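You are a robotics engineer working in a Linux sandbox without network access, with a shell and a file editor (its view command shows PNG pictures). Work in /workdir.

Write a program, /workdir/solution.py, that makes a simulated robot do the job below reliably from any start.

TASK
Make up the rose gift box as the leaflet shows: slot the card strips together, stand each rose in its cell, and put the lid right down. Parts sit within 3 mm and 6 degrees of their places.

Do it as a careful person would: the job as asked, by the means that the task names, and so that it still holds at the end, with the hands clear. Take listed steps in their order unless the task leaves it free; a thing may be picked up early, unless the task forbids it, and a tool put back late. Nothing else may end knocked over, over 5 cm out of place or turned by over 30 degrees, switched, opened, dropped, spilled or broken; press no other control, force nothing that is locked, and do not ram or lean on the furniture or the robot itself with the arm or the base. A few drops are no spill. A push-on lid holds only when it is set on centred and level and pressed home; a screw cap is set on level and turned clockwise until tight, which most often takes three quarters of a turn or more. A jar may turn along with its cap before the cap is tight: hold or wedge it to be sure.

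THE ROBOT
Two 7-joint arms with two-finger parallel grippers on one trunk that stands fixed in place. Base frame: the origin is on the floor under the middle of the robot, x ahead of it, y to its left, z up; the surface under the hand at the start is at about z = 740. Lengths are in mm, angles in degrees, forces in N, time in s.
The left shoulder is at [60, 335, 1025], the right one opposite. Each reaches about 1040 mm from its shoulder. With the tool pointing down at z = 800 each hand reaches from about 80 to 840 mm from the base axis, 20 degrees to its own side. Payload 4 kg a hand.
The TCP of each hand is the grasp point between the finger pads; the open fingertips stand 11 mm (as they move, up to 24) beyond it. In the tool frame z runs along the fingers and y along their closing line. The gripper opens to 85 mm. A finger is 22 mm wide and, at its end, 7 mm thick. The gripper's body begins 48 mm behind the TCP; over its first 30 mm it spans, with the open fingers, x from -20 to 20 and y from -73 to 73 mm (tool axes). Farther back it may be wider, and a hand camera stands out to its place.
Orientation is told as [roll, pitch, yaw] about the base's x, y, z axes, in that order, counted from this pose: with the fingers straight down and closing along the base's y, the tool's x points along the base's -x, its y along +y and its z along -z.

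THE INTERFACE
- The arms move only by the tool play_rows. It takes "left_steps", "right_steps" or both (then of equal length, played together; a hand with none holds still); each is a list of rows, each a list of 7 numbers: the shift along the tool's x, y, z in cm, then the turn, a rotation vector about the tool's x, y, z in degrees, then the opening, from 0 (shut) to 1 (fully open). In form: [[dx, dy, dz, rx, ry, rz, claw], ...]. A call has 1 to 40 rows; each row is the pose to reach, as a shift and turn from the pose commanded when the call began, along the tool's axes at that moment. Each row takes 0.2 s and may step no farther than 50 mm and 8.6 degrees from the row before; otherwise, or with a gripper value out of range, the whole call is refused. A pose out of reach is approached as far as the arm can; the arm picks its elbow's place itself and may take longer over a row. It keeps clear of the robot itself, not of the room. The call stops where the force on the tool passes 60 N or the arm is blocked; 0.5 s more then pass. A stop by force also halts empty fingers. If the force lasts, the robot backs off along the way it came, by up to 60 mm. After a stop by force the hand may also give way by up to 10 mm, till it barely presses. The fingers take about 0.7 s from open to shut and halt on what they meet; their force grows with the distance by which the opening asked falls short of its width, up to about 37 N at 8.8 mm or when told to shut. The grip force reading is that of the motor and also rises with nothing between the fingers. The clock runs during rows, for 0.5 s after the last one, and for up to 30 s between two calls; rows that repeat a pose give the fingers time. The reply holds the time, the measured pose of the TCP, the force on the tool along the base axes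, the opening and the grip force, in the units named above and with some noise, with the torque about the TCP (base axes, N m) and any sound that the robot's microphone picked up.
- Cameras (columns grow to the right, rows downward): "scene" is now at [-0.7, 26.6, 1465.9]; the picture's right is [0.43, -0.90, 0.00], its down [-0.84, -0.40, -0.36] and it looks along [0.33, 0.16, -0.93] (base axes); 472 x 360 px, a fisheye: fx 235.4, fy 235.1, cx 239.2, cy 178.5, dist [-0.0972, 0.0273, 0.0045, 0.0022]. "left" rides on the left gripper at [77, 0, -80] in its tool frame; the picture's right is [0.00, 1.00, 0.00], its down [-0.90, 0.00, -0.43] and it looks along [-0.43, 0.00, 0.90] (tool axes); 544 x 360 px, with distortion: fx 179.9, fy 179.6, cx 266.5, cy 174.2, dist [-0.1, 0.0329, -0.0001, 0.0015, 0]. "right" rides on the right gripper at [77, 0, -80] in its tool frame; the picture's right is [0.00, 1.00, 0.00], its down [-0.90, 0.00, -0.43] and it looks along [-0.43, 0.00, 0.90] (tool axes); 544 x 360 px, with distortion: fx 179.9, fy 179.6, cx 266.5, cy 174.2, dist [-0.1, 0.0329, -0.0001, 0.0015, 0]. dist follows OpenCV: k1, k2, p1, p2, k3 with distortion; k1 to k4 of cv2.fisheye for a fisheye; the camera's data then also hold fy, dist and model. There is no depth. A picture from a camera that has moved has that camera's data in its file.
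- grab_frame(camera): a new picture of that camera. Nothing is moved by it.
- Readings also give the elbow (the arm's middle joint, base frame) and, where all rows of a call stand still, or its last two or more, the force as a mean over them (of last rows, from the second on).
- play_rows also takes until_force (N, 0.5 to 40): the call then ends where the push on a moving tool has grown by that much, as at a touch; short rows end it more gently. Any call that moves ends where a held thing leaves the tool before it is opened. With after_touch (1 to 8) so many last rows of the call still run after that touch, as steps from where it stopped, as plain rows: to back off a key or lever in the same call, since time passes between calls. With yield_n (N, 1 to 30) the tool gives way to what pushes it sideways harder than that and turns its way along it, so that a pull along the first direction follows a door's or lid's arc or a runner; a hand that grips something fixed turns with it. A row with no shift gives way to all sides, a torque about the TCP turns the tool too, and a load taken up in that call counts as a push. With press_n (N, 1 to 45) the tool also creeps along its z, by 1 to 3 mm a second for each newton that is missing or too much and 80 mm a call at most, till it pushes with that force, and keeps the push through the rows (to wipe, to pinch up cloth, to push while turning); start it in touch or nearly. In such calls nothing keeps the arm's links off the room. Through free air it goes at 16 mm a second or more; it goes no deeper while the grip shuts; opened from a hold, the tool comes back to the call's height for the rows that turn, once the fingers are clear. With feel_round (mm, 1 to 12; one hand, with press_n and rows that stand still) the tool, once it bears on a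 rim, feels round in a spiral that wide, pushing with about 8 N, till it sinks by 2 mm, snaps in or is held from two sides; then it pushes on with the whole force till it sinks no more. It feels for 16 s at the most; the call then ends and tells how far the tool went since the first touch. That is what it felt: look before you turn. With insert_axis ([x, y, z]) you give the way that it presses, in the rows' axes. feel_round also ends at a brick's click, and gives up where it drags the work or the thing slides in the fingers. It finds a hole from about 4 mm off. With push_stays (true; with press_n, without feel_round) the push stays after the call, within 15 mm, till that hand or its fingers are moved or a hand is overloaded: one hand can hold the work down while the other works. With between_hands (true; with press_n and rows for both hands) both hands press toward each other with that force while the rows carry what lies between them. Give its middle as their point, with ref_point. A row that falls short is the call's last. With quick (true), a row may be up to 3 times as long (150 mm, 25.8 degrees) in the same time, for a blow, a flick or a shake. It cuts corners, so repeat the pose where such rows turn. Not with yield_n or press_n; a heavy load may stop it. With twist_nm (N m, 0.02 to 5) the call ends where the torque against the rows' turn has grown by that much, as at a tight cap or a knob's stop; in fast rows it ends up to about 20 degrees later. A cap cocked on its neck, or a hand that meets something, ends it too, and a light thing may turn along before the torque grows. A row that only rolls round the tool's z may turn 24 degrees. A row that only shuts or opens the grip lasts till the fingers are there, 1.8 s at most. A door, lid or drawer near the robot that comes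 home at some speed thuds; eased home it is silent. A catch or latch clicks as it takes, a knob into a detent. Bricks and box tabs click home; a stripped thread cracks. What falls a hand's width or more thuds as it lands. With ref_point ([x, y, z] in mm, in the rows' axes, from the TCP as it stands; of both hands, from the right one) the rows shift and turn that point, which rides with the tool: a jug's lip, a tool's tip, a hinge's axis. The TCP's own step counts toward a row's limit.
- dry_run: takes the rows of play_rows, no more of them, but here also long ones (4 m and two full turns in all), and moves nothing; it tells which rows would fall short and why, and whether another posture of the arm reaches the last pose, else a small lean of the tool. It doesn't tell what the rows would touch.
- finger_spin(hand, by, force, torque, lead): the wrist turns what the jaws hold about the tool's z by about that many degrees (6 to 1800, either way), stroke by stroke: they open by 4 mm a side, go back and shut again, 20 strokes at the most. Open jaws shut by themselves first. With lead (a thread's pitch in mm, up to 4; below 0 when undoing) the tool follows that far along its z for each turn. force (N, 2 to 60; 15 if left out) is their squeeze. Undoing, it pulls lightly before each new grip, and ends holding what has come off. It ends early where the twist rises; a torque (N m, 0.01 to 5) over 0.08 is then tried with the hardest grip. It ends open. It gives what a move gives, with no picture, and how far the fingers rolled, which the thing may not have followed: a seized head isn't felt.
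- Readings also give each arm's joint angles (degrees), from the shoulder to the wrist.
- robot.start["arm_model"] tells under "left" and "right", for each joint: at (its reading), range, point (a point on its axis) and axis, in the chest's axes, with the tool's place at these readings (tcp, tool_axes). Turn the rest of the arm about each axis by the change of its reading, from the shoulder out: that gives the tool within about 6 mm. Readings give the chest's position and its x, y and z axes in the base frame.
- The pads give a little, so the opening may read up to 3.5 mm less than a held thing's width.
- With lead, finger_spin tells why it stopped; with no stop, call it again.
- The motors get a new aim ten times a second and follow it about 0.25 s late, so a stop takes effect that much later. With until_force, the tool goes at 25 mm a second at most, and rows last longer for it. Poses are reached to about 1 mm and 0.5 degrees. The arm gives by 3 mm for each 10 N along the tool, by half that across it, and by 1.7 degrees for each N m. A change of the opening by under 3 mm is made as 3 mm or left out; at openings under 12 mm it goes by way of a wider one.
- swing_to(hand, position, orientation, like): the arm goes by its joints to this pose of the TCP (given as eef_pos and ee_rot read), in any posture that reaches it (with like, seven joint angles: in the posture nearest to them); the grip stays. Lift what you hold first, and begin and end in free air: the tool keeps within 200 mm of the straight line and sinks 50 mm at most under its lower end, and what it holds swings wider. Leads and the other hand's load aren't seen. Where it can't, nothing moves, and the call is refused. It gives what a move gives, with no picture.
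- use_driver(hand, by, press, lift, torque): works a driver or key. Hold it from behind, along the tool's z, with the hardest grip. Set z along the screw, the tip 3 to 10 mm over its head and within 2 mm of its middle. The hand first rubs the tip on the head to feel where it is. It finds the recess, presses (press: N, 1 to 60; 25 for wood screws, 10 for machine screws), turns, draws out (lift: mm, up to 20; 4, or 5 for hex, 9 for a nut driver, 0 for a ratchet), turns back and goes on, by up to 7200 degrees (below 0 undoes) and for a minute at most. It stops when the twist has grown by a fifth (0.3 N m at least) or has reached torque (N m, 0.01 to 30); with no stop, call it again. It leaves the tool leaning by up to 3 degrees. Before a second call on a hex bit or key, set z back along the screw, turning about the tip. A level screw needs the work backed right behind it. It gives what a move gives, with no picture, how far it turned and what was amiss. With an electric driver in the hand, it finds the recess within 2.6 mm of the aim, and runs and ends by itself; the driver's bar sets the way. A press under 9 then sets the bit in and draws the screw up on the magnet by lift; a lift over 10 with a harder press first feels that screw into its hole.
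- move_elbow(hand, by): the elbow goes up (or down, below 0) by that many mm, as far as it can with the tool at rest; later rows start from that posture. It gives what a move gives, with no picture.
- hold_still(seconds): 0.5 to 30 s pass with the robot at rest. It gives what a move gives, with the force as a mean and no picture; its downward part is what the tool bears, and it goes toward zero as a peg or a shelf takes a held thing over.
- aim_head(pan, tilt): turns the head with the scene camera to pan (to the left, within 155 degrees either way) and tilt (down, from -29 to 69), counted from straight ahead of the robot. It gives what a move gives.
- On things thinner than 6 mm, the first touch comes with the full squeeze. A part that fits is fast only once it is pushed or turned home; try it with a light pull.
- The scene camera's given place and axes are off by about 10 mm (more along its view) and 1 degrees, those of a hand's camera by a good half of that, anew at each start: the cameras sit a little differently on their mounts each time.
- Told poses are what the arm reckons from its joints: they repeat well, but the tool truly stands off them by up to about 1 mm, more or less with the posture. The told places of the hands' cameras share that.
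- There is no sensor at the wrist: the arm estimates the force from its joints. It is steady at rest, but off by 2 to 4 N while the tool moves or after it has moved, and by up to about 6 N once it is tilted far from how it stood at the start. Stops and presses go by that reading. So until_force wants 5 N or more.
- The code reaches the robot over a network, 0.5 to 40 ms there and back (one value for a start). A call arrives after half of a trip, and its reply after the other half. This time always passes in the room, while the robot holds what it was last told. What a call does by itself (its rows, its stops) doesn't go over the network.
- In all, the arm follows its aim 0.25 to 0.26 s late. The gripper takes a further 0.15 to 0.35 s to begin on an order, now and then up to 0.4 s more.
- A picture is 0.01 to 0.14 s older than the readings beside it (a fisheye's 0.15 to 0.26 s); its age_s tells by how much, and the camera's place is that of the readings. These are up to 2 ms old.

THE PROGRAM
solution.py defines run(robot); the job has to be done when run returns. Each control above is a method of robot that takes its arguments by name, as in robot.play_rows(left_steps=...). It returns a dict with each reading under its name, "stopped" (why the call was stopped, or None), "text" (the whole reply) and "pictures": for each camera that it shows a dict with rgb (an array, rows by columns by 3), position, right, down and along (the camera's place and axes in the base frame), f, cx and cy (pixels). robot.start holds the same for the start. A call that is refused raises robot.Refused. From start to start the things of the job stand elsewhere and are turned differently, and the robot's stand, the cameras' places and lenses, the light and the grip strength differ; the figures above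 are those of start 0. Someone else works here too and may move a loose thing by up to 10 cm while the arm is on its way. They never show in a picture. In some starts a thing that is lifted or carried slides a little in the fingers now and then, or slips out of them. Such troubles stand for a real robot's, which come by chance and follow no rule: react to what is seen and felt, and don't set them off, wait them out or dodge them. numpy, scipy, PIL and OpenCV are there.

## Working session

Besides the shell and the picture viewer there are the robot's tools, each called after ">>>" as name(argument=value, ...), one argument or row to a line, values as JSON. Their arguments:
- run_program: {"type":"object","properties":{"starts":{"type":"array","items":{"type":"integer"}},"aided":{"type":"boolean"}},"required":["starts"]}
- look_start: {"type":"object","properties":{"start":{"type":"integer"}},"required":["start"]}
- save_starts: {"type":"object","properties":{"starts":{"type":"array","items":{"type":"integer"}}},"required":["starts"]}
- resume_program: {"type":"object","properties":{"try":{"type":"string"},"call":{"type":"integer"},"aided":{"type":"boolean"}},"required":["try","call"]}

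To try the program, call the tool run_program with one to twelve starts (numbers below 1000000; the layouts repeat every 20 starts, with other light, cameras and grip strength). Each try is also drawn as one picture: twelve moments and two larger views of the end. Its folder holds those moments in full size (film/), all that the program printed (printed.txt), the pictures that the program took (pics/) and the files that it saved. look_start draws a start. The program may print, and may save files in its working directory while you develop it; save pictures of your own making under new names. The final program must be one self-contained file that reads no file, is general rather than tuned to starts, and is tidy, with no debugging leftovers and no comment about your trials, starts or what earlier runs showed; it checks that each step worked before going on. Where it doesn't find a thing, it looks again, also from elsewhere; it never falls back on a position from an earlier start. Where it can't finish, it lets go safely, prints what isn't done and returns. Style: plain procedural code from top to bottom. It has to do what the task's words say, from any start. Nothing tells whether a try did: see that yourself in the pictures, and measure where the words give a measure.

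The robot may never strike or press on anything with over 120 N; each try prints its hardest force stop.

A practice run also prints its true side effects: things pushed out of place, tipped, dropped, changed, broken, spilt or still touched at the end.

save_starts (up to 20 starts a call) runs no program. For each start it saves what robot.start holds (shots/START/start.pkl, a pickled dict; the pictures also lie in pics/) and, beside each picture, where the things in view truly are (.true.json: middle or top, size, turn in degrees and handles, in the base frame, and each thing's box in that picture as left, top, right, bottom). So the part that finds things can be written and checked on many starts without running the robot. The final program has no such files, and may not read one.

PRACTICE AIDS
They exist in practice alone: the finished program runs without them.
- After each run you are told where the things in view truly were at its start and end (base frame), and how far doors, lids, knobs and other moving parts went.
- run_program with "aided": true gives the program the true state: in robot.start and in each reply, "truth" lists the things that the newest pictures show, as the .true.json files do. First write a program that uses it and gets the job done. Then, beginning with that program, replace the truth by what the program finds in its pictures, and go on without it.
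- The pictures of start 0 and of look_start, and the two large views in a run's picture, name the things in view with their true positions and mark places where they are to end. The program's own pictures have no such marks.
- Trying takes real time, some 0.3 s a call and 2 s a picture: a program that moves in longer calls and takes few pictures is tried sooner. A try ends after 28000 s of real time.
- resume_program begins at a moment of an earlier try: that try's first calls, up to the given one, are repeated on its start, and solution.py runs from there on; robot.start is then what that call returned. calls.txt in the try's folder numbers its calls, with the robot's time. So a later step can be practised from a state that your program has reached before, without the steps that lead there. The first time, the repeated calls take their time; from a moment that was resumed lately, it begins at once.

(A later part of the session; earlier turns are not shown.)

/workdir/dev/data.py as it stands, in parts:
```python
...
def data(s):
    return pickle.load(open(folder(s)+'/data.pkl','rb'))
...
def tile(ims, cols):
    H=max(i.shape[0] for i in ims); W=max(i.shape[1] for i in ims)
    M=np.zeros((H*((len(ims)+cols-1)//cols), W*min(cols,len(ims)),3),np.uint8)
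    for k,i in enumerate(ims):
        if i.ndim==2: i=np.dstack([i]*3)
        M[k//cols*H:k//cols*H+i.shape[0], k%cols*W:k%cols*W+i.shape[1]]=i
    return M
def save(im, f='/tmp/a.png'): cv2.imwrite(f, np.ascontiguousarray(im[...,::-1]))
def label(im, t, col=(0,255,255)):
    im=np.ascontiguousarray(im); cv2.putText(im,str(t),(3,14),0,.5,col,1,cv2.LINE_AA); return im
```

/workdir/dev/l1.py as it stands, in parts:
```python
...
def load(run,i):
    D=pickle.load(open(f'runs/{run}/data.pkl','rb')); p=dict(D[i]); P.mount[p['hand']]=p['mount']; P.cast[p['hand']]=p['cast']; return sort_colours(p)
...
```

```bash
cd /workdir && cat dev/p2.py
```

```text
# ---------------------------------------------------------------- the roses

def spot_leaflet(pics):
    """The middle of the leaflet's foot, behind the tray: a line with wood before it and paper beyond it."""
    def pattern(x, y):
        return (x > 3) & (x < 15) & (abs(y) < 205), (x > -15) & (abs(y) < 240) & ((x < -3) | (x < 6) & (abs(y) > 218))

    tray = scene["tray"]
    xs, ys = tray[0] + np.arange(40, 340, 4.), tray[1] + np.arange(-450, 450, 4.)
    wood = np.nan_to_num(table_map(pics, "wood", xs, ys, TABLE), nan=.5)
    return best_match(1 - wood, xs, ys, pattern, 240, range(-30, 31, 2))[0]


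def spot_board(pics):
    xs, ys = around([520, -260], 330, 4.)
    wood = np.nan_to_num(table_map(pics, "wood", xs, ys, 750), nan=.5)
    return best_match(1 - wood, xs, ys, box_pattern(*BOARD_HALF), 200, range(0, 180, 2))[0]


def box_gap(points, spot, half, top):
    out = np.concatenate([abs(local(spot, points)[..., :2]) - half, points[..., 2:] - top], -1)
    return np.linalg.norm(np.maximum(out, 0), axis=-1) + np.minimum(out.max(-1), 0)


def leaflet_gap(points):
    x, y, z = np.moveaxis(local(scene["leaflet"], points), -1, 0)
    return np.maximum(.59 * (z - TABLE) - .81 * x, abs(y) - 215)


def gap(points, roses):
    """How far points are from the tray, the leaflet and these roses."""
    return np.min([box_gap(points, scene["tray"], FLANGE, RIM + 5), leaflet_gap(points)]
                  + [np.linalg.norm(points - rose["centre"], axis=-1) - 23 for rose in roses], 0)


def hand_points(pose, wide):
    """Points all over a hand that is open this wide: fingers, body, camera, cable box and wrist."""
    points = [(x, side * (wide / 2 + out), z) for x in (-11, 0, 11) for side in (-1, 1)
              for out, z in ((0, TIP_ROSE), (7, TIP_ROSE), (9, 8), (15, -8), (26, -25))]
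    points += [(x, y, -48) for x in (-20, 20) for y in range(-66, 67, 22)]
    points += [(x, y, -67) for x in (-57, 64, 90) for y in (-15, 15)]
    points += [(x, y, z) for x, y in ((55, 0), (-55, 0), (0, 55), (0, -55)) for z in (-120, -210, -300)]
    return pose[:3] + np.array(points) @ axes(pose).T


def spot_roses(pics):
    """The roses that lie outside the tray, the likeliest first."""
    xs, ys = around(scene["board"], 420, 3.)
    points = grid(xs, ys, 768)
    radius = np.linalg.norm(grid(*around([0, 0], 42, 3.), 0), axis=-1)
    inner, outer = radius < 17, (radius > 32) & (radius < 42)
    free = (leaflet_gap(points) > 8) & (box_gap(points, scene["tray"], WALL, 800) > 5)
    afar = np.maximum(np.linalg.norm(points[..., :2] - scene["board"][:2], axis=-1) - 260, 0) / 250
    green = np.nan_to_num(table_map(pics, "green", xs, ys, 772))
    roses = []
    for colour in ("red", "yellow", "pink"):
        bloom = np.nan_to_num(table_map(pics, colour, xs, ys, 768))
        score = (ndimage.correlate(np.maximum(bloom, green), inner / inner.sum())
                 - ndimage.correlate(bloom, outer / outer.sum()) - afar)
        score *= free & (ndimage.correlate(bloom, (radius < 23) / (radius < 23).sum()) > .2)
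        for _ in range(2):
            at = np.unravel_index(score.argmax(), score.shape)
            distance = np.linalg.norm(points - points[at], axis=-1)
            if score[at] > .5:
                roses.append({"colour": colour, "centre": points[at].copy(), "score": score[at],
                              "green": green[distance < 30].sum() * 9})
            score[distance < 36] = 0
    return sorted(roses, key=lambda rose: -rose["score"])


def rose_outline(pic, colour, centre):
    """The planes through the camera that touch a rose's outline, and those that touch its green base."""
    origin, frame = camera(pic)
    sight = (centre - origin) / np.linalg.norm(centre - origin)
    right = np.cross(sight, frame[:, 1])
    right /= np.linalg.norm(right)
    up = np.cross(sight, right)
    flat = grid(*around([0, 0], 48, .5), 0)
    patch = flat @ [right, up, sight]
    pixels = project(pic, centre + patch)
    parts, count = ndimage.label(ndimage.binary_opening(sample(pic[colour], pixels) > .5, iterations=4))
    votes = np.bincount(parts[np.linalg.norm(flat, axis=-1) < 25], minlength=count + 2)[1:]
    if votes.max() < 400:
        return None
    bloom = ndimage.binary_fill_holes(parts == votes.argmax() + 1)
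    parts, count = ndimage.label(ndimage.binary_opening(sample(pic["green"], pixels) > .5, iterations=2))
    votes = np.bincount(parts[ndimage.binary_dilation(bloom, iterations=8)], minlength=count + 2)[1:]
    green = (parts == votes.argmax() + 1) & (votes.max() > 30)
    hidden = ndimage.binary_dilation(sample(pic["hidden"], pixels, 1) > 0)
    ways = np.array([turn(angle)[:, 0] for angle in range(0, 360, 15)]) @ [right, up, sight]

    def planes(mask):
        if not mask.any():
            return np.zeros((0, 3))
        touch = (patch[mask] @ ways.T).argmax(0)
        edge = centre + patch[mask][touch] - origin
        normals = ways - sight * ((edge * ways).sum(1) / (edge @ sight))[:, None]
        return (normals / np.linalg.norm(normals, axis=1, keepdims=True))[~hidden[mask][touch]]

    return {"origin": origin, "sight": sight, "outline": planes(bloom | green), "base": planes(green),
            "green": green.sum() / 4}


def rose_errors(outlines, centre, axis, blur):
    errors = [[blur]]
    for seen in outlines:
        offset, facing = centre - seen["origin"], seen["sight"] @ axis
        errors.append(seen["outline"] @ offset + extent(ROSE, seen["outline"] @ axis) + blur)
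        margin = seen["base"] @ offset + extent(BASE, seen["base"] @ axis) + blur
        errors.append(np.where((seen["base"] @ axis < -.5) | (facing > .1), margin, np.minimum(margin, 0)))
        if len(margin) == 0:
            errors.append(np.full(24, 12 * max(0., facing + .6)))
    return np.concatenate(errors)


def fit_rose(pics, colour, centre):
    """A rose's middle and axis from its outlines in two pictures; None where no rose shows."""
    outlines = [rose_outline(pic, colour, centre) for pic in pics]
    if not all(seen and len(seen["outline"]) > 12 for seen in outlines):
        return None
    normals = np.concatenate([seen["outline"] for seen in outlines])
    reach = np.concatenate([seen["outline"] @ seen["origin"] for seen in outlines])
    upright = outlines[0]["green"] < 20
    guesses = []
    for tilt, yaw in [(0, 0)] if upright else [(t, y) for t in (25, 65, 90, 135, 175) for y in range(0, 360, 20)]:
        axis = rotation([0, 0, 0, 0, tilt, yaw])[:, 2]
        middle = np.linalg.lstsq(normals, reach - extent(ROSE, normals @ axis), rcond=None)[0]
        guesses.append((np.log1p(rose_errors(outlines, middle, axis, 0) ** 2 / 4).sum(), np.r_[middle, axis, 0]))

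    def errors(x):
        size = np.linalg.norm(x[3:6])
        return np.r_[rose_errors(outlines, x[:3], x[3:6] / size, x[6]), size - 1, 1000 * upright * x[3:5]]

    guesses.sort(key=lambda guess: guess[0])
    fit = min((least_squares(errors, x, loss="cauchy") for _, x in guesses[:3]), key=lambda fit: fit.cost)
    axis = fit.x[3:6] / np.linalg.norm(fit.x[3:6])
    if np.median(abs(fit.fun)) > 1.2 or not TABLE + 14 < fit.x[2] < RIM + 30:
        return None
    return {"colour": colour, "centre": fit.x[:3], "axis": axis, "tilt": np.degrees(np.arccos(axis[2]))}


def study_rose(hand, colour, centre, twist=110):
    """Looks at a rose from straight above and from aslant."""
    opening[hand] = 85
    yaw = wrist_yaw(hand, centre, twist)
    pics = [look_from(hand, view(hand, centre, 165, yaw, 0)), look_from(hand, view(hand, centre, 190, yaw, 33))]
    return fit_rose(pics, colour, centre)


def survey_roses(attempt):
    """All the roses that lie about, from above the board."""
    x, y, _ = scene["board"]
    dx, dy = ((0, 0), (-70, 60), (50, -60))[attempt % 3]
    park("right")
    opening["right"] = 85
    pics = overview("right", [(x + dx, y + dy - 130), (x + dx, y + dy + 130)])
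    return spot_roses(pics)


def turned_tilt(rose, grasp, pitch):
    """A held rose's tilt once the hand is at this pitch."""
    axis = axes([0, 0, 0, grasp[3], pitch, 0]) @ axes(grasp).T @ rose["axis"]
    return np.degrees(np.arccos(np.clip(axis[2], -1, 1)))


def best_pitch(rose, grasp):
    """The pitch at which a held rose is put down so that it rests nearest to upright, and its tilt at rest."""
    pitches = np.arange(-20, 46)
    tilts = np.array([turned_tilt(rose, grasp, pitch) for pitch in pitches])
    for rest, slack in ((0, 20), (66, 16), (134, 10)):
        best = abs(tilts - rest).argmin() if rest < rose["tilt"] - 20 else None
        if best is not None and abs(tilts[best] - rest) < slack:
            return pitches[best], rest
    return grasp[4], rose["tilt"]


def plan_grasp(hand, rose, others):
    """The grasp that has room for the hand and, for a fallen rose, lets it be turned up farthest."""
    centre, upright = rose["centre"], rose["tilt"] < 20
    options = []
    for twist in range(25, 336, 10):
        for pitch in [0] if upright else [0, -20, 25, 45]:
            pose = np.array([0, 0, 0, 0, pitch, wrist_yaw(hand, centre, twist)])
            pose[:3] = centre - axes(pose)[:, 2] * (TIP_ROSE + (3 if upright else -10))
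            pose = within_reach(hand, pose, centre)
            points = hand_points(pose, 56)
            ground = np.where(box_gap(points, scene["board"], BOARD_HALF, 999) < 8, BOARD, TABLE)
            lift = max(0, (ground + 2.5 - points[:, 2]).max())
            pose = raised(pose, lift)
            room = min(gap(hand_points(pose, 56) - back * axes(pose)[:, 2], others).min() for back in (0, 15, 30, 45))
            cost = 8 * max(0, 8 - room) + max(0, 20 - room) / 2 + abs(twist - 130) / 60
            cost += 2 * lift + abs(pose[3]) + abs(pose[4]) / 10 + 50 * (not -28 < pose[4] < 50)
            if not upright:
                cost += best_pitch(rose, pose)[1] / 4 + 40 * abs(axes(pose)[:, 1] @ rose["axis"])
            options.append((cost, pose))
    return min(options, key=lambda option: option[0])[1]


def take_rose(hand, rose, others):
    """Grips a rose and lifts it. Gives the grasp as it was made, or None."""
    pose = plan_grasp(hand, rose, others)
    above = np.r_[pose[:3] - 45 * axes(pose)[:, 2], pose[3:]]
    opening[hand] = 56
    travel(hand, within_reach(hand, above), 850)
    if feel(hand, pose, 4) < 3 and 34 < grip(hand, 28) < 52:
        pose = measured(hand)
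        move(hand, within_reach(hand, raised(aim[hand], 45)), 10)
        if width(hand) > 34:
            return pose
    else:
        grip(hand, 56)
        move(hand, within_reach(hand, above), 10)
    return None


def holding(rose, grasp, centre, angles):
    """The pose with these angles that has a held rose's middle at centre."""
    pose = np.r_[0, 0, 0, angles]
    pose[:3] = centre - axes(pose) @ axes(grasp).T @ (rose["centre"] - grasp[:3])
    return pose


def let_go(hand, pose, to):
    """Lowers a held rose to a pose, opens and draws back. Tells whether it was still held."""
    move(hand, within_reach(hand, raised(pose, 32)))
    if width(hand) < 34:
        return False
    feel(hand, pose)
    grip(hand, to)
    move(hand, within_reach(hand, np.r_[aim[hand][:3] - 35 * axes(aim[hand])[:, 2], aim[hand][3:]]), 10)
    return True


def put_on_board(hand, rose, grasp, others, next_hand):
    """Puts a held rose on a free place of the board, as near to upright as it gets. Gives that place."""
    pitch, rest = best_pitch(rose, grasp)
    tilt = turned_tilt(rose, grasp, pitch)
    z = BOARD + max(20, extent(ROSE, -np.cos(np.radians(tilt)))) + 1.5
    centres = place(scene["board"], grid(np.arange(-90, 91, 15), np.arange(-75, 76, 15), z).reshape(-1, 3))
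    options = []
    for centre, free in zip(centres, gap(centres, others)):
        edge = -box_gap(centre, scene["board"], BOARD_HALF, 999)
        cost = 2 * max(0, 45 - free) + max(0, 90 - free) / 4 + max(0, 65 - edge) / (2 if rest else 8)
        cost += max(0, np.linalg.norm((centre - shoulder(next_hand))[:2]) - 680) / 2
        for twist in range(70, 291, 20):
            pose = holding(rose, grasp, centre, [grasp[3], pitch, wrist_yaw(hand, centre, twist)])
            poses = [pose] + [np.r_[pose[:3], 0, other, pose[5]] for other in (-20, 45) if rest]
            room = min(gap(hand_points(other, 56), others).min() for other in poses)
            strain = max(stretch(hand, other) for other in poses) - REACH + 15
            options.append((cost + 4 * max(0, 15 - room) + max(0, strain) + abs(twist - 130) / 60, centre, pose))
    _, centre, pose = min(options, key=lambda option: option[0])
    pose = raised(pose, max(0, BOARD + 2 - hand_points(pose, 56)[:, 2].min()))
    travel(hand, within_reach(hand, raised(pose, 70)), 860)
    return centre if let_go(hand, within_reach(hand, pose, centre), 56) else None


def cell_centre(cell):
    return place(scene["tray"], [cell[1] * PITCH, cell[2] * PITCH / 2, FLOOR + 20])


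def put_in_cell(hand, rose, grasp, cell):
    """Stands a held rose in its cell, with the fingers across the cell's corners and just above its walls."""
    find_tray(hand, 45, 215)
    centre = cell_centre(cell)
    yaw = nearest(scene["tray"][2] + 45, aim[hand][5], 90)
    pose = within_reach(hand, holding(rose, grasp, centre, [grasp[3], grasp[4], yaw]), centre - [0, 0, 20])
    pose = raised(pose, max(1, RIM + 1.5 - hand_points(pose, 48)[:, 2].min()))
    return let_go(hand, pose, 49)


def cell_hand(cell):
    """The right hand serves the cells that it reaches with its fingers straight down."""
    pose = np.r_[cell_centre(cell)[:2], 800, 0, 0, 0]
    return "right" if stretch("right", pose) < max(REACH, stretch("left", pose)) else "left"


def bring_rose(cell, rose, others):
    """Takes one rose to its cell, by way of the board where it has to be turned up or handed on."""
    hand, last_hand, centre = "right", cell_hand(cell), rose["centre"]
    for _ in range(9):
        rose = study_rose(hand, cell[0], centre)
        grasp = take_rose(hand, rose, others) if rose else None
        if grasp is None:
            break
        if hand == last_hand and rose["tilt"] < 20 and abs(grasp[3:5]).max() < 6:
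            if put_in_cell(hand, rose, grasp, cell):
                return hand
            break
        stands = best_pitch(rose, grasp)[1] < 20
        centre = put_on_board(hand, rose, grasp, others, last_hand if stands else "right")
        if centre is None:
            break
        if stands and hand != last_hand:
            park(hand)
            hand = last_hand
    park(hand)
    return None


def fill_cell(cell):
    for attempt in range(6):
        roses = survey_roses(attempt)
        fitting = [rose for rose in roses if rose["colour"] == cell[0]]
        if not fitting:
            continue
        fitting.sort(key=lambda rose: rose["green"] / 1000 - rose["score"])
        rose = fitting[attempt // 2 % len(fitting)]
        hand = bring_rose(cell, rose, [other for other in roses if other is not rose])
        if hand:
            scene["seen"] = study_rose(hand, cell[0], cell_centre(cell))
            park(hand)
            return
    raise RuntimeError(f"a {cell[0]} rose isn't in its cell")


# ---------------------------------------------------------------- the lid

def spot_lid(pics):
    """The lid's rough spot, from the cross that its ribbon and bow make."""
    def pattern(x, y):
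        out = np.minimum(np.maximum(abs(x) - 7, abs(y) - 59), np.maximum(abs(x) - 32, abs(y) - 11))
        return out < -1, (out > 4) & (out < 16) & (abs(y) < 55)

    xs, ys = around([600, 250], 390, 3.)
    spot, score = best_match(np.nan_to_num(table_map(pics, "purple", xs, ys, 803)), xs, ys, pattern, 75)
    return spot if score > .55 else None


def ribbon_edges(eye):
    """The ribbon's edges that show from eye, in the lid's own frame: points, ways along and ways out."""
    edges = []
    for side in (-1, 1):
        end, outside = side * RIBBON_LONG, side * eye[1] - RIBBON_LONG
        for across in (-1, 1):
            x, out = across * RIBBON_WIDE, [across, 0, 0]
            edges += [([x, side * y, 0], [0, 1, 0], out) for y in range(24, 56, 3)]
            edges += [([x, end, -z], [0, 0, 1], out) for z in range(6, 40, 3) if outside > 20]
        edges += [([x, end, -RIBBON_DROP], [1, 0, 0], [0, 0, -1]) for x in (-3, -1, 1, 3) if outside > 20]
        edges += [([x, end, 0], [1, 0, 0], [0, side, 0]) for x in (-3, -1, 1, 3) if outside < -12]
    return [np.array(part, float) for part in zip(*edges)]


def lid_marks(pic, lid, reach):
    """Marks on the ribbon's edges and on the outline of the lid's top, which tints the wood behind it."""
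    frame = rotation(lid)
    eye = (camera(pic)[0] - lid[:3]) @ frame
    points, along, out = rectangle(LID_TOP, 0)
    shows = (((eye - points) * out).sum(1) < 0) & (abs(points[:, 0]) > 12)
    marks = []
    for image, (points, along, out) in ((np.minimum(pic["tan"], .02), ribbon_edges(eye)),
                                        (np.maximum(pic["tan"], 0), (points[shows], along[shows], out[shows]))):
        pixel, normal, strength = seek(pic, image, points @ frame.T + lid[:3], along @ frame.T, out @ frame.T, reach)
        marks.append(np.c_[points, pixel, normal][strength > .015])
    return marks


def fit_lid(pics, lid, trust=(.01, .01, .01, .03, .03, .01)):
    """The pose of the middle of the lid's top, from a rough one with this trust in its parts; or None."""
    start = lid
    for reach in (10, 6, 3, 2):
        marks = [lid_marks(pic, lid, reach) for pic in pics]
        if min(len(ribbon) for ribbon, _ in marks) < 20:
            return None
        marks = [np.concatenate(found) for found in marks]

        def errors(x):
            return np.concatenate([misfit(pic, found, found[:, :3] @ rotation(x).T + x[:3])
                                   for pic, found in zip(pics, marks)] + [(x - start) * trust])

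        fit = settle(errors, lid, reach)
        lid = fit.x
    return lid if np.median(abs(fit.fun)) < .6 else None


def study_lid(spot):
    """Looks at the lid along its ribbon and across it."""
    top = np.r_[spot[:2], 800]
    along = nearest(spot[2] + 90, wrist_yaw("left", spot, 110), 180)
    across = easy_yaw("left", spot, spot[2])
    opening["left"] = 85
    pics = [look_from("left", view("left", top, 210, along, 42)), look_from("left", view("left", top, 170, across))]
    return fit_lid(pics, np.r_[top, 0, 0, across])


def take_lid():
    """Grips the lid by the knot of its bow and lifts it. Gives the lid's place and rotation in the tool's frame."""
    for dx, dy in ((0, 0), (-60, -100), (0, 100), (-80, 0)):
        spot = spot_lid(overview("left", [(580 + dx, 300 + dy)]))
        lid = None if spot is None else study_lid(spot)
        if lid is None:
            continue
        pose = np.r_[lid[:3] + rotation(lid)[:, 2] * (TIP_SHUT + 3), lid[3:]]
        opening["left"] = 36
        move("left", np.r_[pose[:3] + 28 * rotation(lid)[:, 2], pose[3:]])
        if feel("left", pose) < 3 and 8 < grip("left", 0) < 26:
            move("left", within_reach("left", raised(pose, 60)), 8)
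            if width("left") > 8:
                return np.array([0, 0, TIP_SHUT + 3]), np.diag([-1., 1, -1])
        grip("left", 36)
    raise RuntimeError("the lid isn't to be found")


def put_lid():
    find_tray("left", 0)
    offset, frame = take_lid()
    for _ in range(4):
        tray = scene["tray"]
        pic = look_from("left", view("left", place(tray, [0, 0, RIM]), 240, easy_yaw("left", tray, tray[2])))
        if width("left") < 8:
            offset, frame = take_lid()
            continue
        tracked = track_tray(pic, tray)
        if tracked is None or abs(tracked - tray).max() > 3:
            park("left")
            find_tray("right", 0)
            park("right")
            continue
        held = measured("left")
        lid = fit_lid([pic], posed(held[:3] + axes(held) @ offset, axes(held) @ frame, held[5]))
        if lid is not None:
            offset, frame = (lid[:3] - held[:3]) @ axes(held), axes(held).T @ rotation(lid)
        yaw = nearest(tray[2], held[5], 180)
        tool = turn(yaw) @ frame.T
        pose = posed(place(tray, [0, 0, FLOOR + LID_HIGH]) - tool @ offset, tool * [-1, 1, -1], yaw)
        move("left", raised(pose, 60))
        move("left", raised(pose, 45), 5, hold=1)
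        if feel("left", raised(pose, -3), 2) < 6:
            grip("left", 36)
            move("left", raised(pose, 35), 8)
            return
        move("left", raised(pose, 50), 5)
    raise RuntimeError("the lid doesn't go down")


# ---------------------------------------------------------------- the job

def run(the_robot):
    global robot
    robot = the_robot
    now.update(robot.start)
    for hand in SIDE:
        aim[hand], mount[hand], opening[hand] = np.zeros(6), np.zeros(6), 85.
        aim[hand] = measured(hand)
    try:
        for hand in SIDE:
            park(hand)
        calibrate("left")
        park("left")
        make_grid()
        park("left")
        calibrate("right")
        park("right")
        pics = overview("right", [(520, -380), (520, -180), (520, 20)])
        scene["board"], scene["leaflet"] = spot_board(pics), spot_leaflet(pics)
        for cell in CELLS:
            fill_cell(cell)
        put_lid()
        park("left")
        print("done")
    except RuntimeError as trouble:
        print("not done:", trouble)
```

```bash
cd /workdir && cat dev/shim.py dev/build.sh dev/xb.sh dev/xlib.py dev/x2.py dev/data.py dev/l1.py dev/ev.py
```

```text
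# ======== development logging
import pickle as _pk, time as _tm
_F = open('log.txt', 'w'); _PICS = []
def _r(v):
    if isinstance(v, dict): return {k: _r(x) for k, x in v.items() if k not in ('rgb',)} if 'rgb' not in v else 'pic%d' % v.get('n', -1)
    if isinstance(v, (list, tuple)): return [_r(x) for x in v]
    if isinstance(v, np.ndarray): return np.round(v, 1).tolist() if v.size < 13 else 'arr'
    if isinstance(v, (float, np.floating)): return round(float(v), 1)
    if isinstance(v, np.integer): return int(v)
    return v
def dbg(*a): print(*[_r(x) for x in a], file=_F, flush=True)
def _wrap(name, args=True):
    f = globals()[name]
    def g(*a, **k):
        r = f(*a, **k); dbg('  ', name, *(a if args else ()), '->', r); return r
    globals()[name] = g
def _enter(name):
    f = globals()[name]
    def g(*a, **k):
        dbg('==', name, *a, 't', now.get('time'), 'calls', _N[0]); return f(*a, **k)
    globals()[name] = g
for _n in ('spot_tray', 'fit_tray', 'track_tray', 'spot_strip', 'fit_strip', 'strip_end', 'spot_leaflet', 'spot_board', 'fit_rose', 'plan_grasp', 'spot_lid', 'fit_lid', 'take_rose', 'put_on_board', 'put_in_cell', 'spot_roses'):
    if _n in globals(): _wrap(_n, False)
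for _n in ('calibrate', 'slot_strip', 'fill_cell', 'put_lid'):
    if _n in globals(): _enter(_n)
_N = [0]
class _Spy:
    def __init__(s, r): s.r = r; s.start = r.start; s.truth = None; s.Refused = r.Refused
    def __getattr__(s, n):
        def f(**k):
            _N[0] += 1; r = getattr(s.r, n)(**k)
            s.truth = r.get('truth') or getattr(s, 'truth', None) if n != 'grab_frame' else r.get('truth')
            return r
        return f
def _held(hand):
    m = measured(hand)
    return ['H:%s%s y%.0f t%s' % (t['name'][:8], np.round((t['centre'] - m[:3]) @ axes(m)).astype(int).tolist(), (t['yaw'] - m[5]) % 360, t['tilt']) for t in robot.truth or []
            if opening[hand] < width(hand) - .8 and 'board' not in t['name'] and np.linalg.norm(np.array(t['centre']) - m[:3] - 30 * axes(m)[:, 2]) < 45][:1]
_move = move
def move(hand, goal, *a, **k):
    ok = _move(hand, goal, *a, **k)
    dbg('     ', _N[0], hand[0], np.array(goal, float), 'e', measured(hand)-goal, 'F', np.array(now[hand+'_ft_force']), 'w', width(hand), '' if ok else 'MISS J %s %s' % (np.round(now[hand+'_joint angles']).astype(int).tolist(), (now['stopped'] or '')[:70]), *_held(hand), *[l for l in now['text'].split('\n') if 'sound' in l.lower() or 'hear' in l.lower()])
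    return ok
_look = look
_LAST = {}
def look(hand):
    p = _look(hand); p['n'] = len(_PICS)
    _PICS.append({k: v for k, v in p.items() if k in ('position', 'right', 'down', 'along', 'f', 'cx', 'cy', 'fy', 'dist', 'rgb', 'hand', 'n')})
    _PICS[-1].update(pose=measured(hand), truth=robot.truth, mount=mount[hand].copy(), cast=cast[hand], scene=dict(scene), width=width(hand), call=_N[0])
    dbg('    pic', p['n'], 'call', _N[0], *['%s%s y%s t%s' % (t['name'][:9], t['centre'], t['yaw'], t['tilt']) for t in robot.truth or [] if np.linalg.norm(np.array(t['centre'])-measured(hand)[:3]) < 75])
    return p
_run = run
def run(r):
    try: _run(_Spy(r))
    finally:
        dbg('end', mount, scene, 'calls', _N[0], 'pics', len(_PICS)); _pk.dump(_PICS, open('data.pkl', 'wb'))
cd /workdir; cat dev/p1.py dev/p2.py > dev/prog.py
if [ "$1" = clean ]; then cp dev/prog.py solution.py; else cat dev/prog.py dev/shim.py > solution.py; fi
python3 -m py_compile solution.py
cd /workdir; cat dev/p*[0-9].py > dev/prog.py; cat dev/prog.py dev/shim.py dev/xlib.py $1 > solution.py; python3 -m py_compile solution.py

# ======== experiment helpers
def T(name, k=0, near=None):
    L = [t for t in robot.truth or robot.start['truth'] if t['name'].startswith(name) and 'board' not in t['name'].replace(name, '')]
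    if near is not None: L.sort(key=lambda t: np.linalg.norm(np.array(t['centre'][:2]) - near[:2]))
    return L[k]
def begin(r):
    global robot
    robot = r; now.update(r.start)
    for hand in SIDE:
        aim[hand], mount[hand], opening[hand] = np.zeros(6), np.zeros(6), 85.
        aim[hand] = measured(hand)
def show(name, near=None):
    t = T(name, 0, near); print(name, t['centre'], t['yaw'], t['tilt'], t['foot_top_z'], 'w', width('left'), width('right')); return t
def true_take(name, ahead, k=0):
    t = T(name, k); spot = np.r_[t['centre'][:2], easy_yaw('left', t['centre'], t['yaw'])]
    pose = np.r_[place(spot, [ahead, 0, RIM - 11 + TIP_SHUT]), 0, 0, spot[2]]
    opening['left'] = 20; travel('left', raised(pose, 22)); feel('left', pose); grip('left', 0); move('left', raised(pose, 40), 5)
    return pose
np.set_printoptions(suppress=True, precision=1)
def lay_flat(name, at, roll):
    pose = true_take(name, 0)
    p = raised(pose, 40); p[:2] = at; move('left', p); p[3] = roll; p[2] = 795
    move('left', p); grip('left', 40); rise('left'); move('left', np.r_[aim['left'][:3], 0, 0, aim['left'][5]]); look('left')
    return show(name, np.array(at))
def _run(r):
    begin(r)
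    park('right'); park('left')
    b = T('card strip board'); board = np.r_[b['centre'][:2], nearest(b['yaw'] + 90, 0, 180)]
    for name, length, at in (('long card', LONG, [520, 170]), ('short card', SHORT, [520, 170])):
        t = lay_flat(name, at, 35)
        spot = np.r_[t['centre'][:2], easy_yaw('left', t['centre'], t['yaw'])]
        pose = np.r_[spot[:2], TABLE + 23, 0, 0, spot[2]]
        opening['left'] = 34
        move('left', raised(pose, 10))
        feel('left', raised(pose, -4), 1.5, 6)
        grip('left', 24.5); print(now['left_finger_force'], width('left'))
        move('left', raised(pose, 60), 5); show(name, aim['left'])
        over = length / 2 - 10
        rest = place(board, [-130 - over + length / 2, 85, BOARD + 24])
        p = np.r_[rest, 0, 0, board[2] + 180]
        move('left', raised(p, 50), 20); show(name, aim['left'])
        move('left', raised(p, 6), 5); feel('left', raised(p, -1), 2, 6); grip('left', 34); move('left', raised(p, 70), 10); look('left'); show(name, aim['left'])
        # rolled grasp
        g = np.array([0, 0, 0, -55, 0, board[2] + 180.]); 
        if axes(g)[1, 2] > 0: g[3] *= -1
        g[:3] = place(board, [-130 - 22, 85, BOARD + 1.5]) - axes(g)[:, 2] * (TIP_SHUT - 0)
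        opening['left'] = 18
        back = g.copy(); back[:3] -= axes(g)[:, 2] * 30
        print(move('left', raised(back, 50)), move('left', back, 10), feel('left', g, 2), now['left_joint angles']); look('left'); show(name, aim['left'])
        grip('left', 0); show(name, aim['left']); move('left', raised(g, 50), 10); show(name, aim['left'])
        move('left', np.r_[aim['left'][:3], 0, 0, g[5]]); look('left'); show(name, aim['left']); print(measured('left'))
        p = np.r_[place(board, [10 if length == LONG else -10, -30, BOARD + 26 + 11]), 0, 0, board[2] + 90]
        move('left', raised(p, 50)); feel('left', raised(p, -8), 2, 6); print(measured('left')); grip('left', 14); move('left', raised(p, 60), 8); look('left'); show(name, aim['left'])
import pickle, glob, numpy as np, json, cv2
def folder(s):
    return [f for f in glob.glob(f'/workdir/runs/0[01][089]_start{s}')][0]
def data(s):
    return pickle.load(open(folder(s)+'/data.pkl','rb'))
TRUTH = json.load(open('/workdir/dev/truth.json'))
def tile(ims, cols):
    H=max(i.shape[0] for i in ims); W=max(i.shape[1] for i in ims)
    M=np.zeros((H*((len(ims)+cols-1)//cols), W*min(cols,len(ims)),3),np.uint8)
    for k,i in enumerate(ims):
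        if i.ndim==2: i=np.dstack([i]*3)
        M[k//cols*H:k//cols*H+i.shape[0], k%cols*W:k%cols*W+i.shape[1]]=i
    return M
def save(im, f='/tmp/a.png'): cv2.imwrite(f, np.ascontiguousarray(im[...,::-1]))
def label(im, t, col=(0,255,255)):
    im=np.ascontiguousarray(im); cv2.putText(im,str(t),(3,14),0,.5,col,1,cv2.LINE_AA); return im
import sys,pickle; sys.path.insert(0,'dev')
from data import *
import prog as P
from prog import *
def load(run,i):
    D=pickle.load(open(f'runs/{run}/data.pkl','rb')); p=dict(D[i]); P.mount[p['hand']]=p['mount']; P.cast[p['hand']]=p['cast']; return sort_colours(p)
if __name__=='__main__':
  ims=[]
  for run,i in [('012_start9',71),('012_start2',85),('012_start2',86),('012_start2',88)]:
    p=load(run,i); held=p['pose']
    t=[x for x in p['truth'] if x['name']=='clear lid']
    lid=posed(held[:3]+axes(held)@[0,0,27], axes(held)@np.diag([-1.,1,-1]), held[5])
    print(run,i,held.round(1),t[0]['centre'],t[0]['yaw'],t[0]['tilt'])
    im=np.clip(128+p['tan']*600,0,255).astype(np.uint8); im=cv2.resize(np.dstack([im]*3),None,fx=3,fy=3,interpolation=cv2.INTER_CUBIC)
    for z,half in ((0,(85,59)),(-49.3,(85,59))):
        pts=rectangle(half,z)[0]@rotation(lid).T+lid[:3]
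        for u in project(p,pts): cv2.circle(im,tuple(((u+.5)*3).astype(int)),1,(255,0,0),-1)
    ims.append(im[200:800,400:1200])
  save(tile(ims,2))
"""Evaluate a state (truth list): offsets of parts from their places."""
import numpy as np, pickle, sys
def turn(y):
    c,s=np.cos(np.radians(y)),np.sin(np.radians(y)); return np.array([[c,-s],[s,c]])
def report(truth, tray=None):
    t=[x for x in truth if x['name']=='gift tray']
    if not t: return 'no tray'
    t=t[0]; c=np.array(t['centre'][:2]); yaw=t['yaw']
    out=['tray %s y%s'%(t['centre'],yaw)]
    for x in truth:
        p=(np.array(x['centre'][:2])-c)@turn(yaw); z=x['centre'][2]
        if np.abs(p).max()>100: continue
        if x['name']=='rolled rose':
            q=np.array([np.round(p[0]/52.5)*52.5,np.sign(p[1])*26.25]); out.append('R(%.1f,%.1f z%d t%d)'%(*(p-q),z,x['tilt']))
        elif 'strip' in x['name'] and 'board' not in x['name']:
            out.append('S(%.1f,%.1f z%d y%d t%d)'%(*p,z,(x['yaw']-yaw)%180,x['tilt']))
        elif 'lid' in x['name']: out.append('L(%.1f,%.1f z%d y%d t%d)'%(*p,z,(x['yaw']-yaw+90)%180-90,x['tilt']))
    return ' '.join(out)
if __name__=='__main__':
    D=pickle.load(open(sys.argv[1]+'/data.pkl','rb'))
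    for i in map(int,sys.argv[2:]): print(i, report(D[i]['truth']))
```

```bash
cd /workdir && ls runs | tail -40; ls runs/013_start3; ls shots | head -30; cat dev/slides.py; python3 -c "
import json
T=json.load(open('dev/truth.json'))
k=list(T)[0]
print(k, json.dumps(T[k])[:3000])"
```

```text
002_start1
003_start2
004_start2
005_start2
006_start2
007_start5
008_start4
009_start0
009_start1
009_start10
009_start2
009_start3
009_start5
009_start6
009_start7
009_start8
009_start9
010_start11
010_start12
010_start13
010_start14
010_start15
010_start16
010_start17
010_start18
010_start19
011_start10
012_start2
012_start9
013_start0
013_start1
013_start3
013_start4
013_start5
013_start6
013_start7
013_start8
014_start1
015_start1
016_start1
calls.txt
data.pkl
film
film.png
log.txt
pics
printed.txt
solution.py
0
1
10
11
12
13
14
15
16
17
18
19
2
3
4
5
6
7
8
9
import re,sys,glob
for f in sys.argv[1:]:
    prev=None; out=[]
    for l in open(f+'/log.txt'):
        m=re.match(r'\s+(\d+) (\w) \[(.*?)\].* w ([\d.]+).*H:(.{8})\[(.*?)\] y(\d+) t(\d+)',l)
        if not m:
            if re.match(r'\s+\d+ \w \[',l): prev=None
            continue
        if m[5]=='gift tra': continue
        pose=list(map(float,m[3].split(','))); p=list(map(int,m[6].split(','))); t=int(m[8]); key=(m[5],round(pose[3]),round(pose[4]))
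        if prev and prev[0]==key and (max(abs(a-b) for a,b in zip(p,prev[1]))>=2 or abs(t-prev[2])>=2): out.append(f"{m[1]}:{m[5][:5]}{prev[1]}t{prev[2]}->{p}t{t}")
        prev=(key,p,t)
    print(f[5:],'; '.join(out))
0 [{"name": "gift tray", "centre": [587.0, 79.0, 755.0], "size": [174.0, 122.0, 30.0], "yaw": 54.0, "tilt": 0, "foot_top_z": [740.0, 770.0]}, {"name": "long card strip", "centre": [529.0, 383.0, 757.0], "size": [155.0, 2.0, 26.0], "yaw": -98.0, "tilt": 0, "foot_top_z": [744.0, 770.0]}, {"name": "short card strip", "centre": [489.0, 388.0, 757.0], "size": [102.0, 2.0, 26.0], "yaw": -98.0, "tilt": 0, "foot_top_z": [744.0, 770.0]}, {"name": "short card strip", "centre": [450.0, 393.0, 757.0], "size": [102.0, 2.0, 26.0], "yaw": -98.0, "tilt": 0, "foot_top_z": [744.0, 770.0]}, {"name": "rolled rose", "centre": [684.0, -165.0, 774.0], "size": [41.0, 41.0, 40.0], "yaw": -16.0, "tilt": 0, "foot_top_z": [754.0, 794.0]}, {"name": "rolled rose", "centre": [508.0, -145.0, 774.0], "size": [41.0, 41.0, 40.0], "yaw": -88.0, "tilt": 0, "foot_top_z": [754.0, 794.0]}, {"name": "rolled rose", "centre": [602.0, -189.0, 774.0], "size": [41.0, 41.0, 40.0], "yaw": -179.0, "tilt": 0, "foot_top_z": [754.0, 794.0]}, {"name": "rolled rose", "centre": [499.0, -309.0, 774.0], "size": [41.0, 41.0, 40.0], "yaw": 21.0, "tilt": 0, "foot_top_z": [754.0, 794.0]}, {"name": "rolled rose", "centre": [601.0, -278.0, 774.0], "size": [41.0, 41.0, 40.0], "yaw": -122.0, "tilt": 0, "foot_top_z": [754.0, 794.0]}, {"name": "rolled rose", "centre": [530.0, -210.0, 774.0], "size": [41.0, 41.0, 40.0], "yaw": -90.0, "tilt": 0, "foot_top_z": [754.0, 794.0]}, {"name": "clear lid", "centre": [687.0, 295.0, 786.0], "size": [170.0, 118.0, 70.0], "yaw": 105.0, "tilt": 6, "foot_top_z": [740.0, 832.0]}, {"name":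 "card strip board", "centre": [559.0, 379.0, 747.0], "size": [230.0, 260.0, 14.0], "yaw": -98.0, "tilt": 0, "foot_top_z": [740.0, 754.0]}, {"name": "gift rose board", "centre": [580.0, -210.0, 747.0], "size": [230.0, 260.0, 14.0], "yaw": -90.0, "tilt": 0, "foot_top_z": [740.0, 754.0]}]
```

View /workdir/start0/pics/000_scene.png

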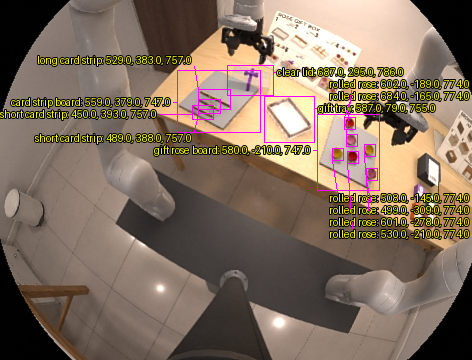

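```bash
cd /workdir && cat runs/0{09,10,11,12,13,14,15,16}*/log.txt | grep MISS | sed 's/.*MISS J \[[^]]*\] *//; s/H:.*//; s/[0-9][0-9.]*/N/g' | sort | uniq -c | sort -rn | head; grep -n MISS runs/013_start3/log.txt runs/013_start4/log.txt runs/011_start10/log.txt | grep -iv "touch\|push" | cut -c1-330 | head -8; python3 -c "
import json,numpy as np
T=json.load(open('dev/truth.json'))
for n in ('gift tray','card strip board','gift rose board','clear lid'):
    a=np.array([[*t['centre'][:2],t['yaw']] for k in T for t in T[k] if t['name']==n]); print(n,a.min(0),a.max(0))"
```

```text
     13 stopped in row N (left hand): the force on the tool changed by as much
     13 stopped in row N (left hand): the force on the tool changed by as muc
      9 stopped in row N (left hand): the force on the tool changed by as muc 
      8 
      7 stopped in row N (left hand): the force on the tool changed by as much 
      4 stopped in row N (left hand): the held thing left the tool; the comman
runs/013_start3/log.txt:48:      34 l [607.3, 87.8, 828.0, 0.0, 0.0, 119.4] e [0.1, 0.4, 0.2, -0.1, 0.1, -0.1] F [3.0, 0.6, 0.2] w 0.0 MISS J [22, 51, -4, 69, 4, 60, 35] stopped in row 2 (left hand): the held thing left the tool; the comman
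runs/013_start3/log.txt:50:      36 l [607.3, 87.8, 782.0, 0.0, 0.0, 119.4] e [0.4, -0.2, 25.0, -0.1, 0.1, -0.1] F [3.0, 0.7, 1.4] w 0.0 MISS J [22, 52, -4, 70, 4, 58, 34] stopped in row 8 (left hand): the force on the tool changed by as much
runs/013_start3/log.txt:51:      37 l [607.3, 87.8, 782.0, 0.0, 0.0, 119.4] e [0.7, -0.3, 24.9, -0.3, 0.4, -0.1] F [2.0, 0.4, 2.0] w 0.0 MISS J [22, 52, -4, 70, 4, 57, 34] stopped in row 5 (left hand): the force on the tool changed by as much
runs/013_start4/log.txt:86:      62 l [548.0, 453.1, 866.0, 0.0, 0.0, 71.0] e [0.4, 0.5, -47.1, 0.1, -0.1, -0.2] F [-0.1, 1.1, 0.3] w 0.0 MISS J [-22, 42, -13, 92, 12, 48, 114] stopped in row 1 (left hand): the held thing left the tool; the comman
runs/011_start10/log.txt:41:      31 l [594.2, 13.5, 866.0, 0.0, 0.0, 96.5] e [-20.4, 156.0, -0.8, 0.0, -0.2, -2.6] F [0.0, 1.0, -1.5] w 0.0 MISS J [11, 41, -11, 82, 9, 58, 62] stopped in row 5 (left hand): the held thing left the tool; the comman
gift tray [ 450. -111. -179.] [663. 151. 178.]
card strip board [ 404.  206. -109.] [617. 436. -69.]
gift rose board [ 405. -376. -115.] [ 626. -129.  -82.]
clear lid [ 494.  191. -145.] [720. 432. 160.]
```

```bash
cd /workdir && python3 - <<'E'
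import sys; sys.path.insert(0,'dev')
from l1 import *
ims=[]
for run,idx in (('013_start1',None),):
    D=pickle.load(open(f'runs/{run}/data.pkl','rb')); print(len(D))
    for i in (7,8,9,14,len(D)-8,len(D)-7):
        ims.append(label(D[i]['rgb'].copy(),i))
save(tile(ims,3))
E
```

```text
83
```

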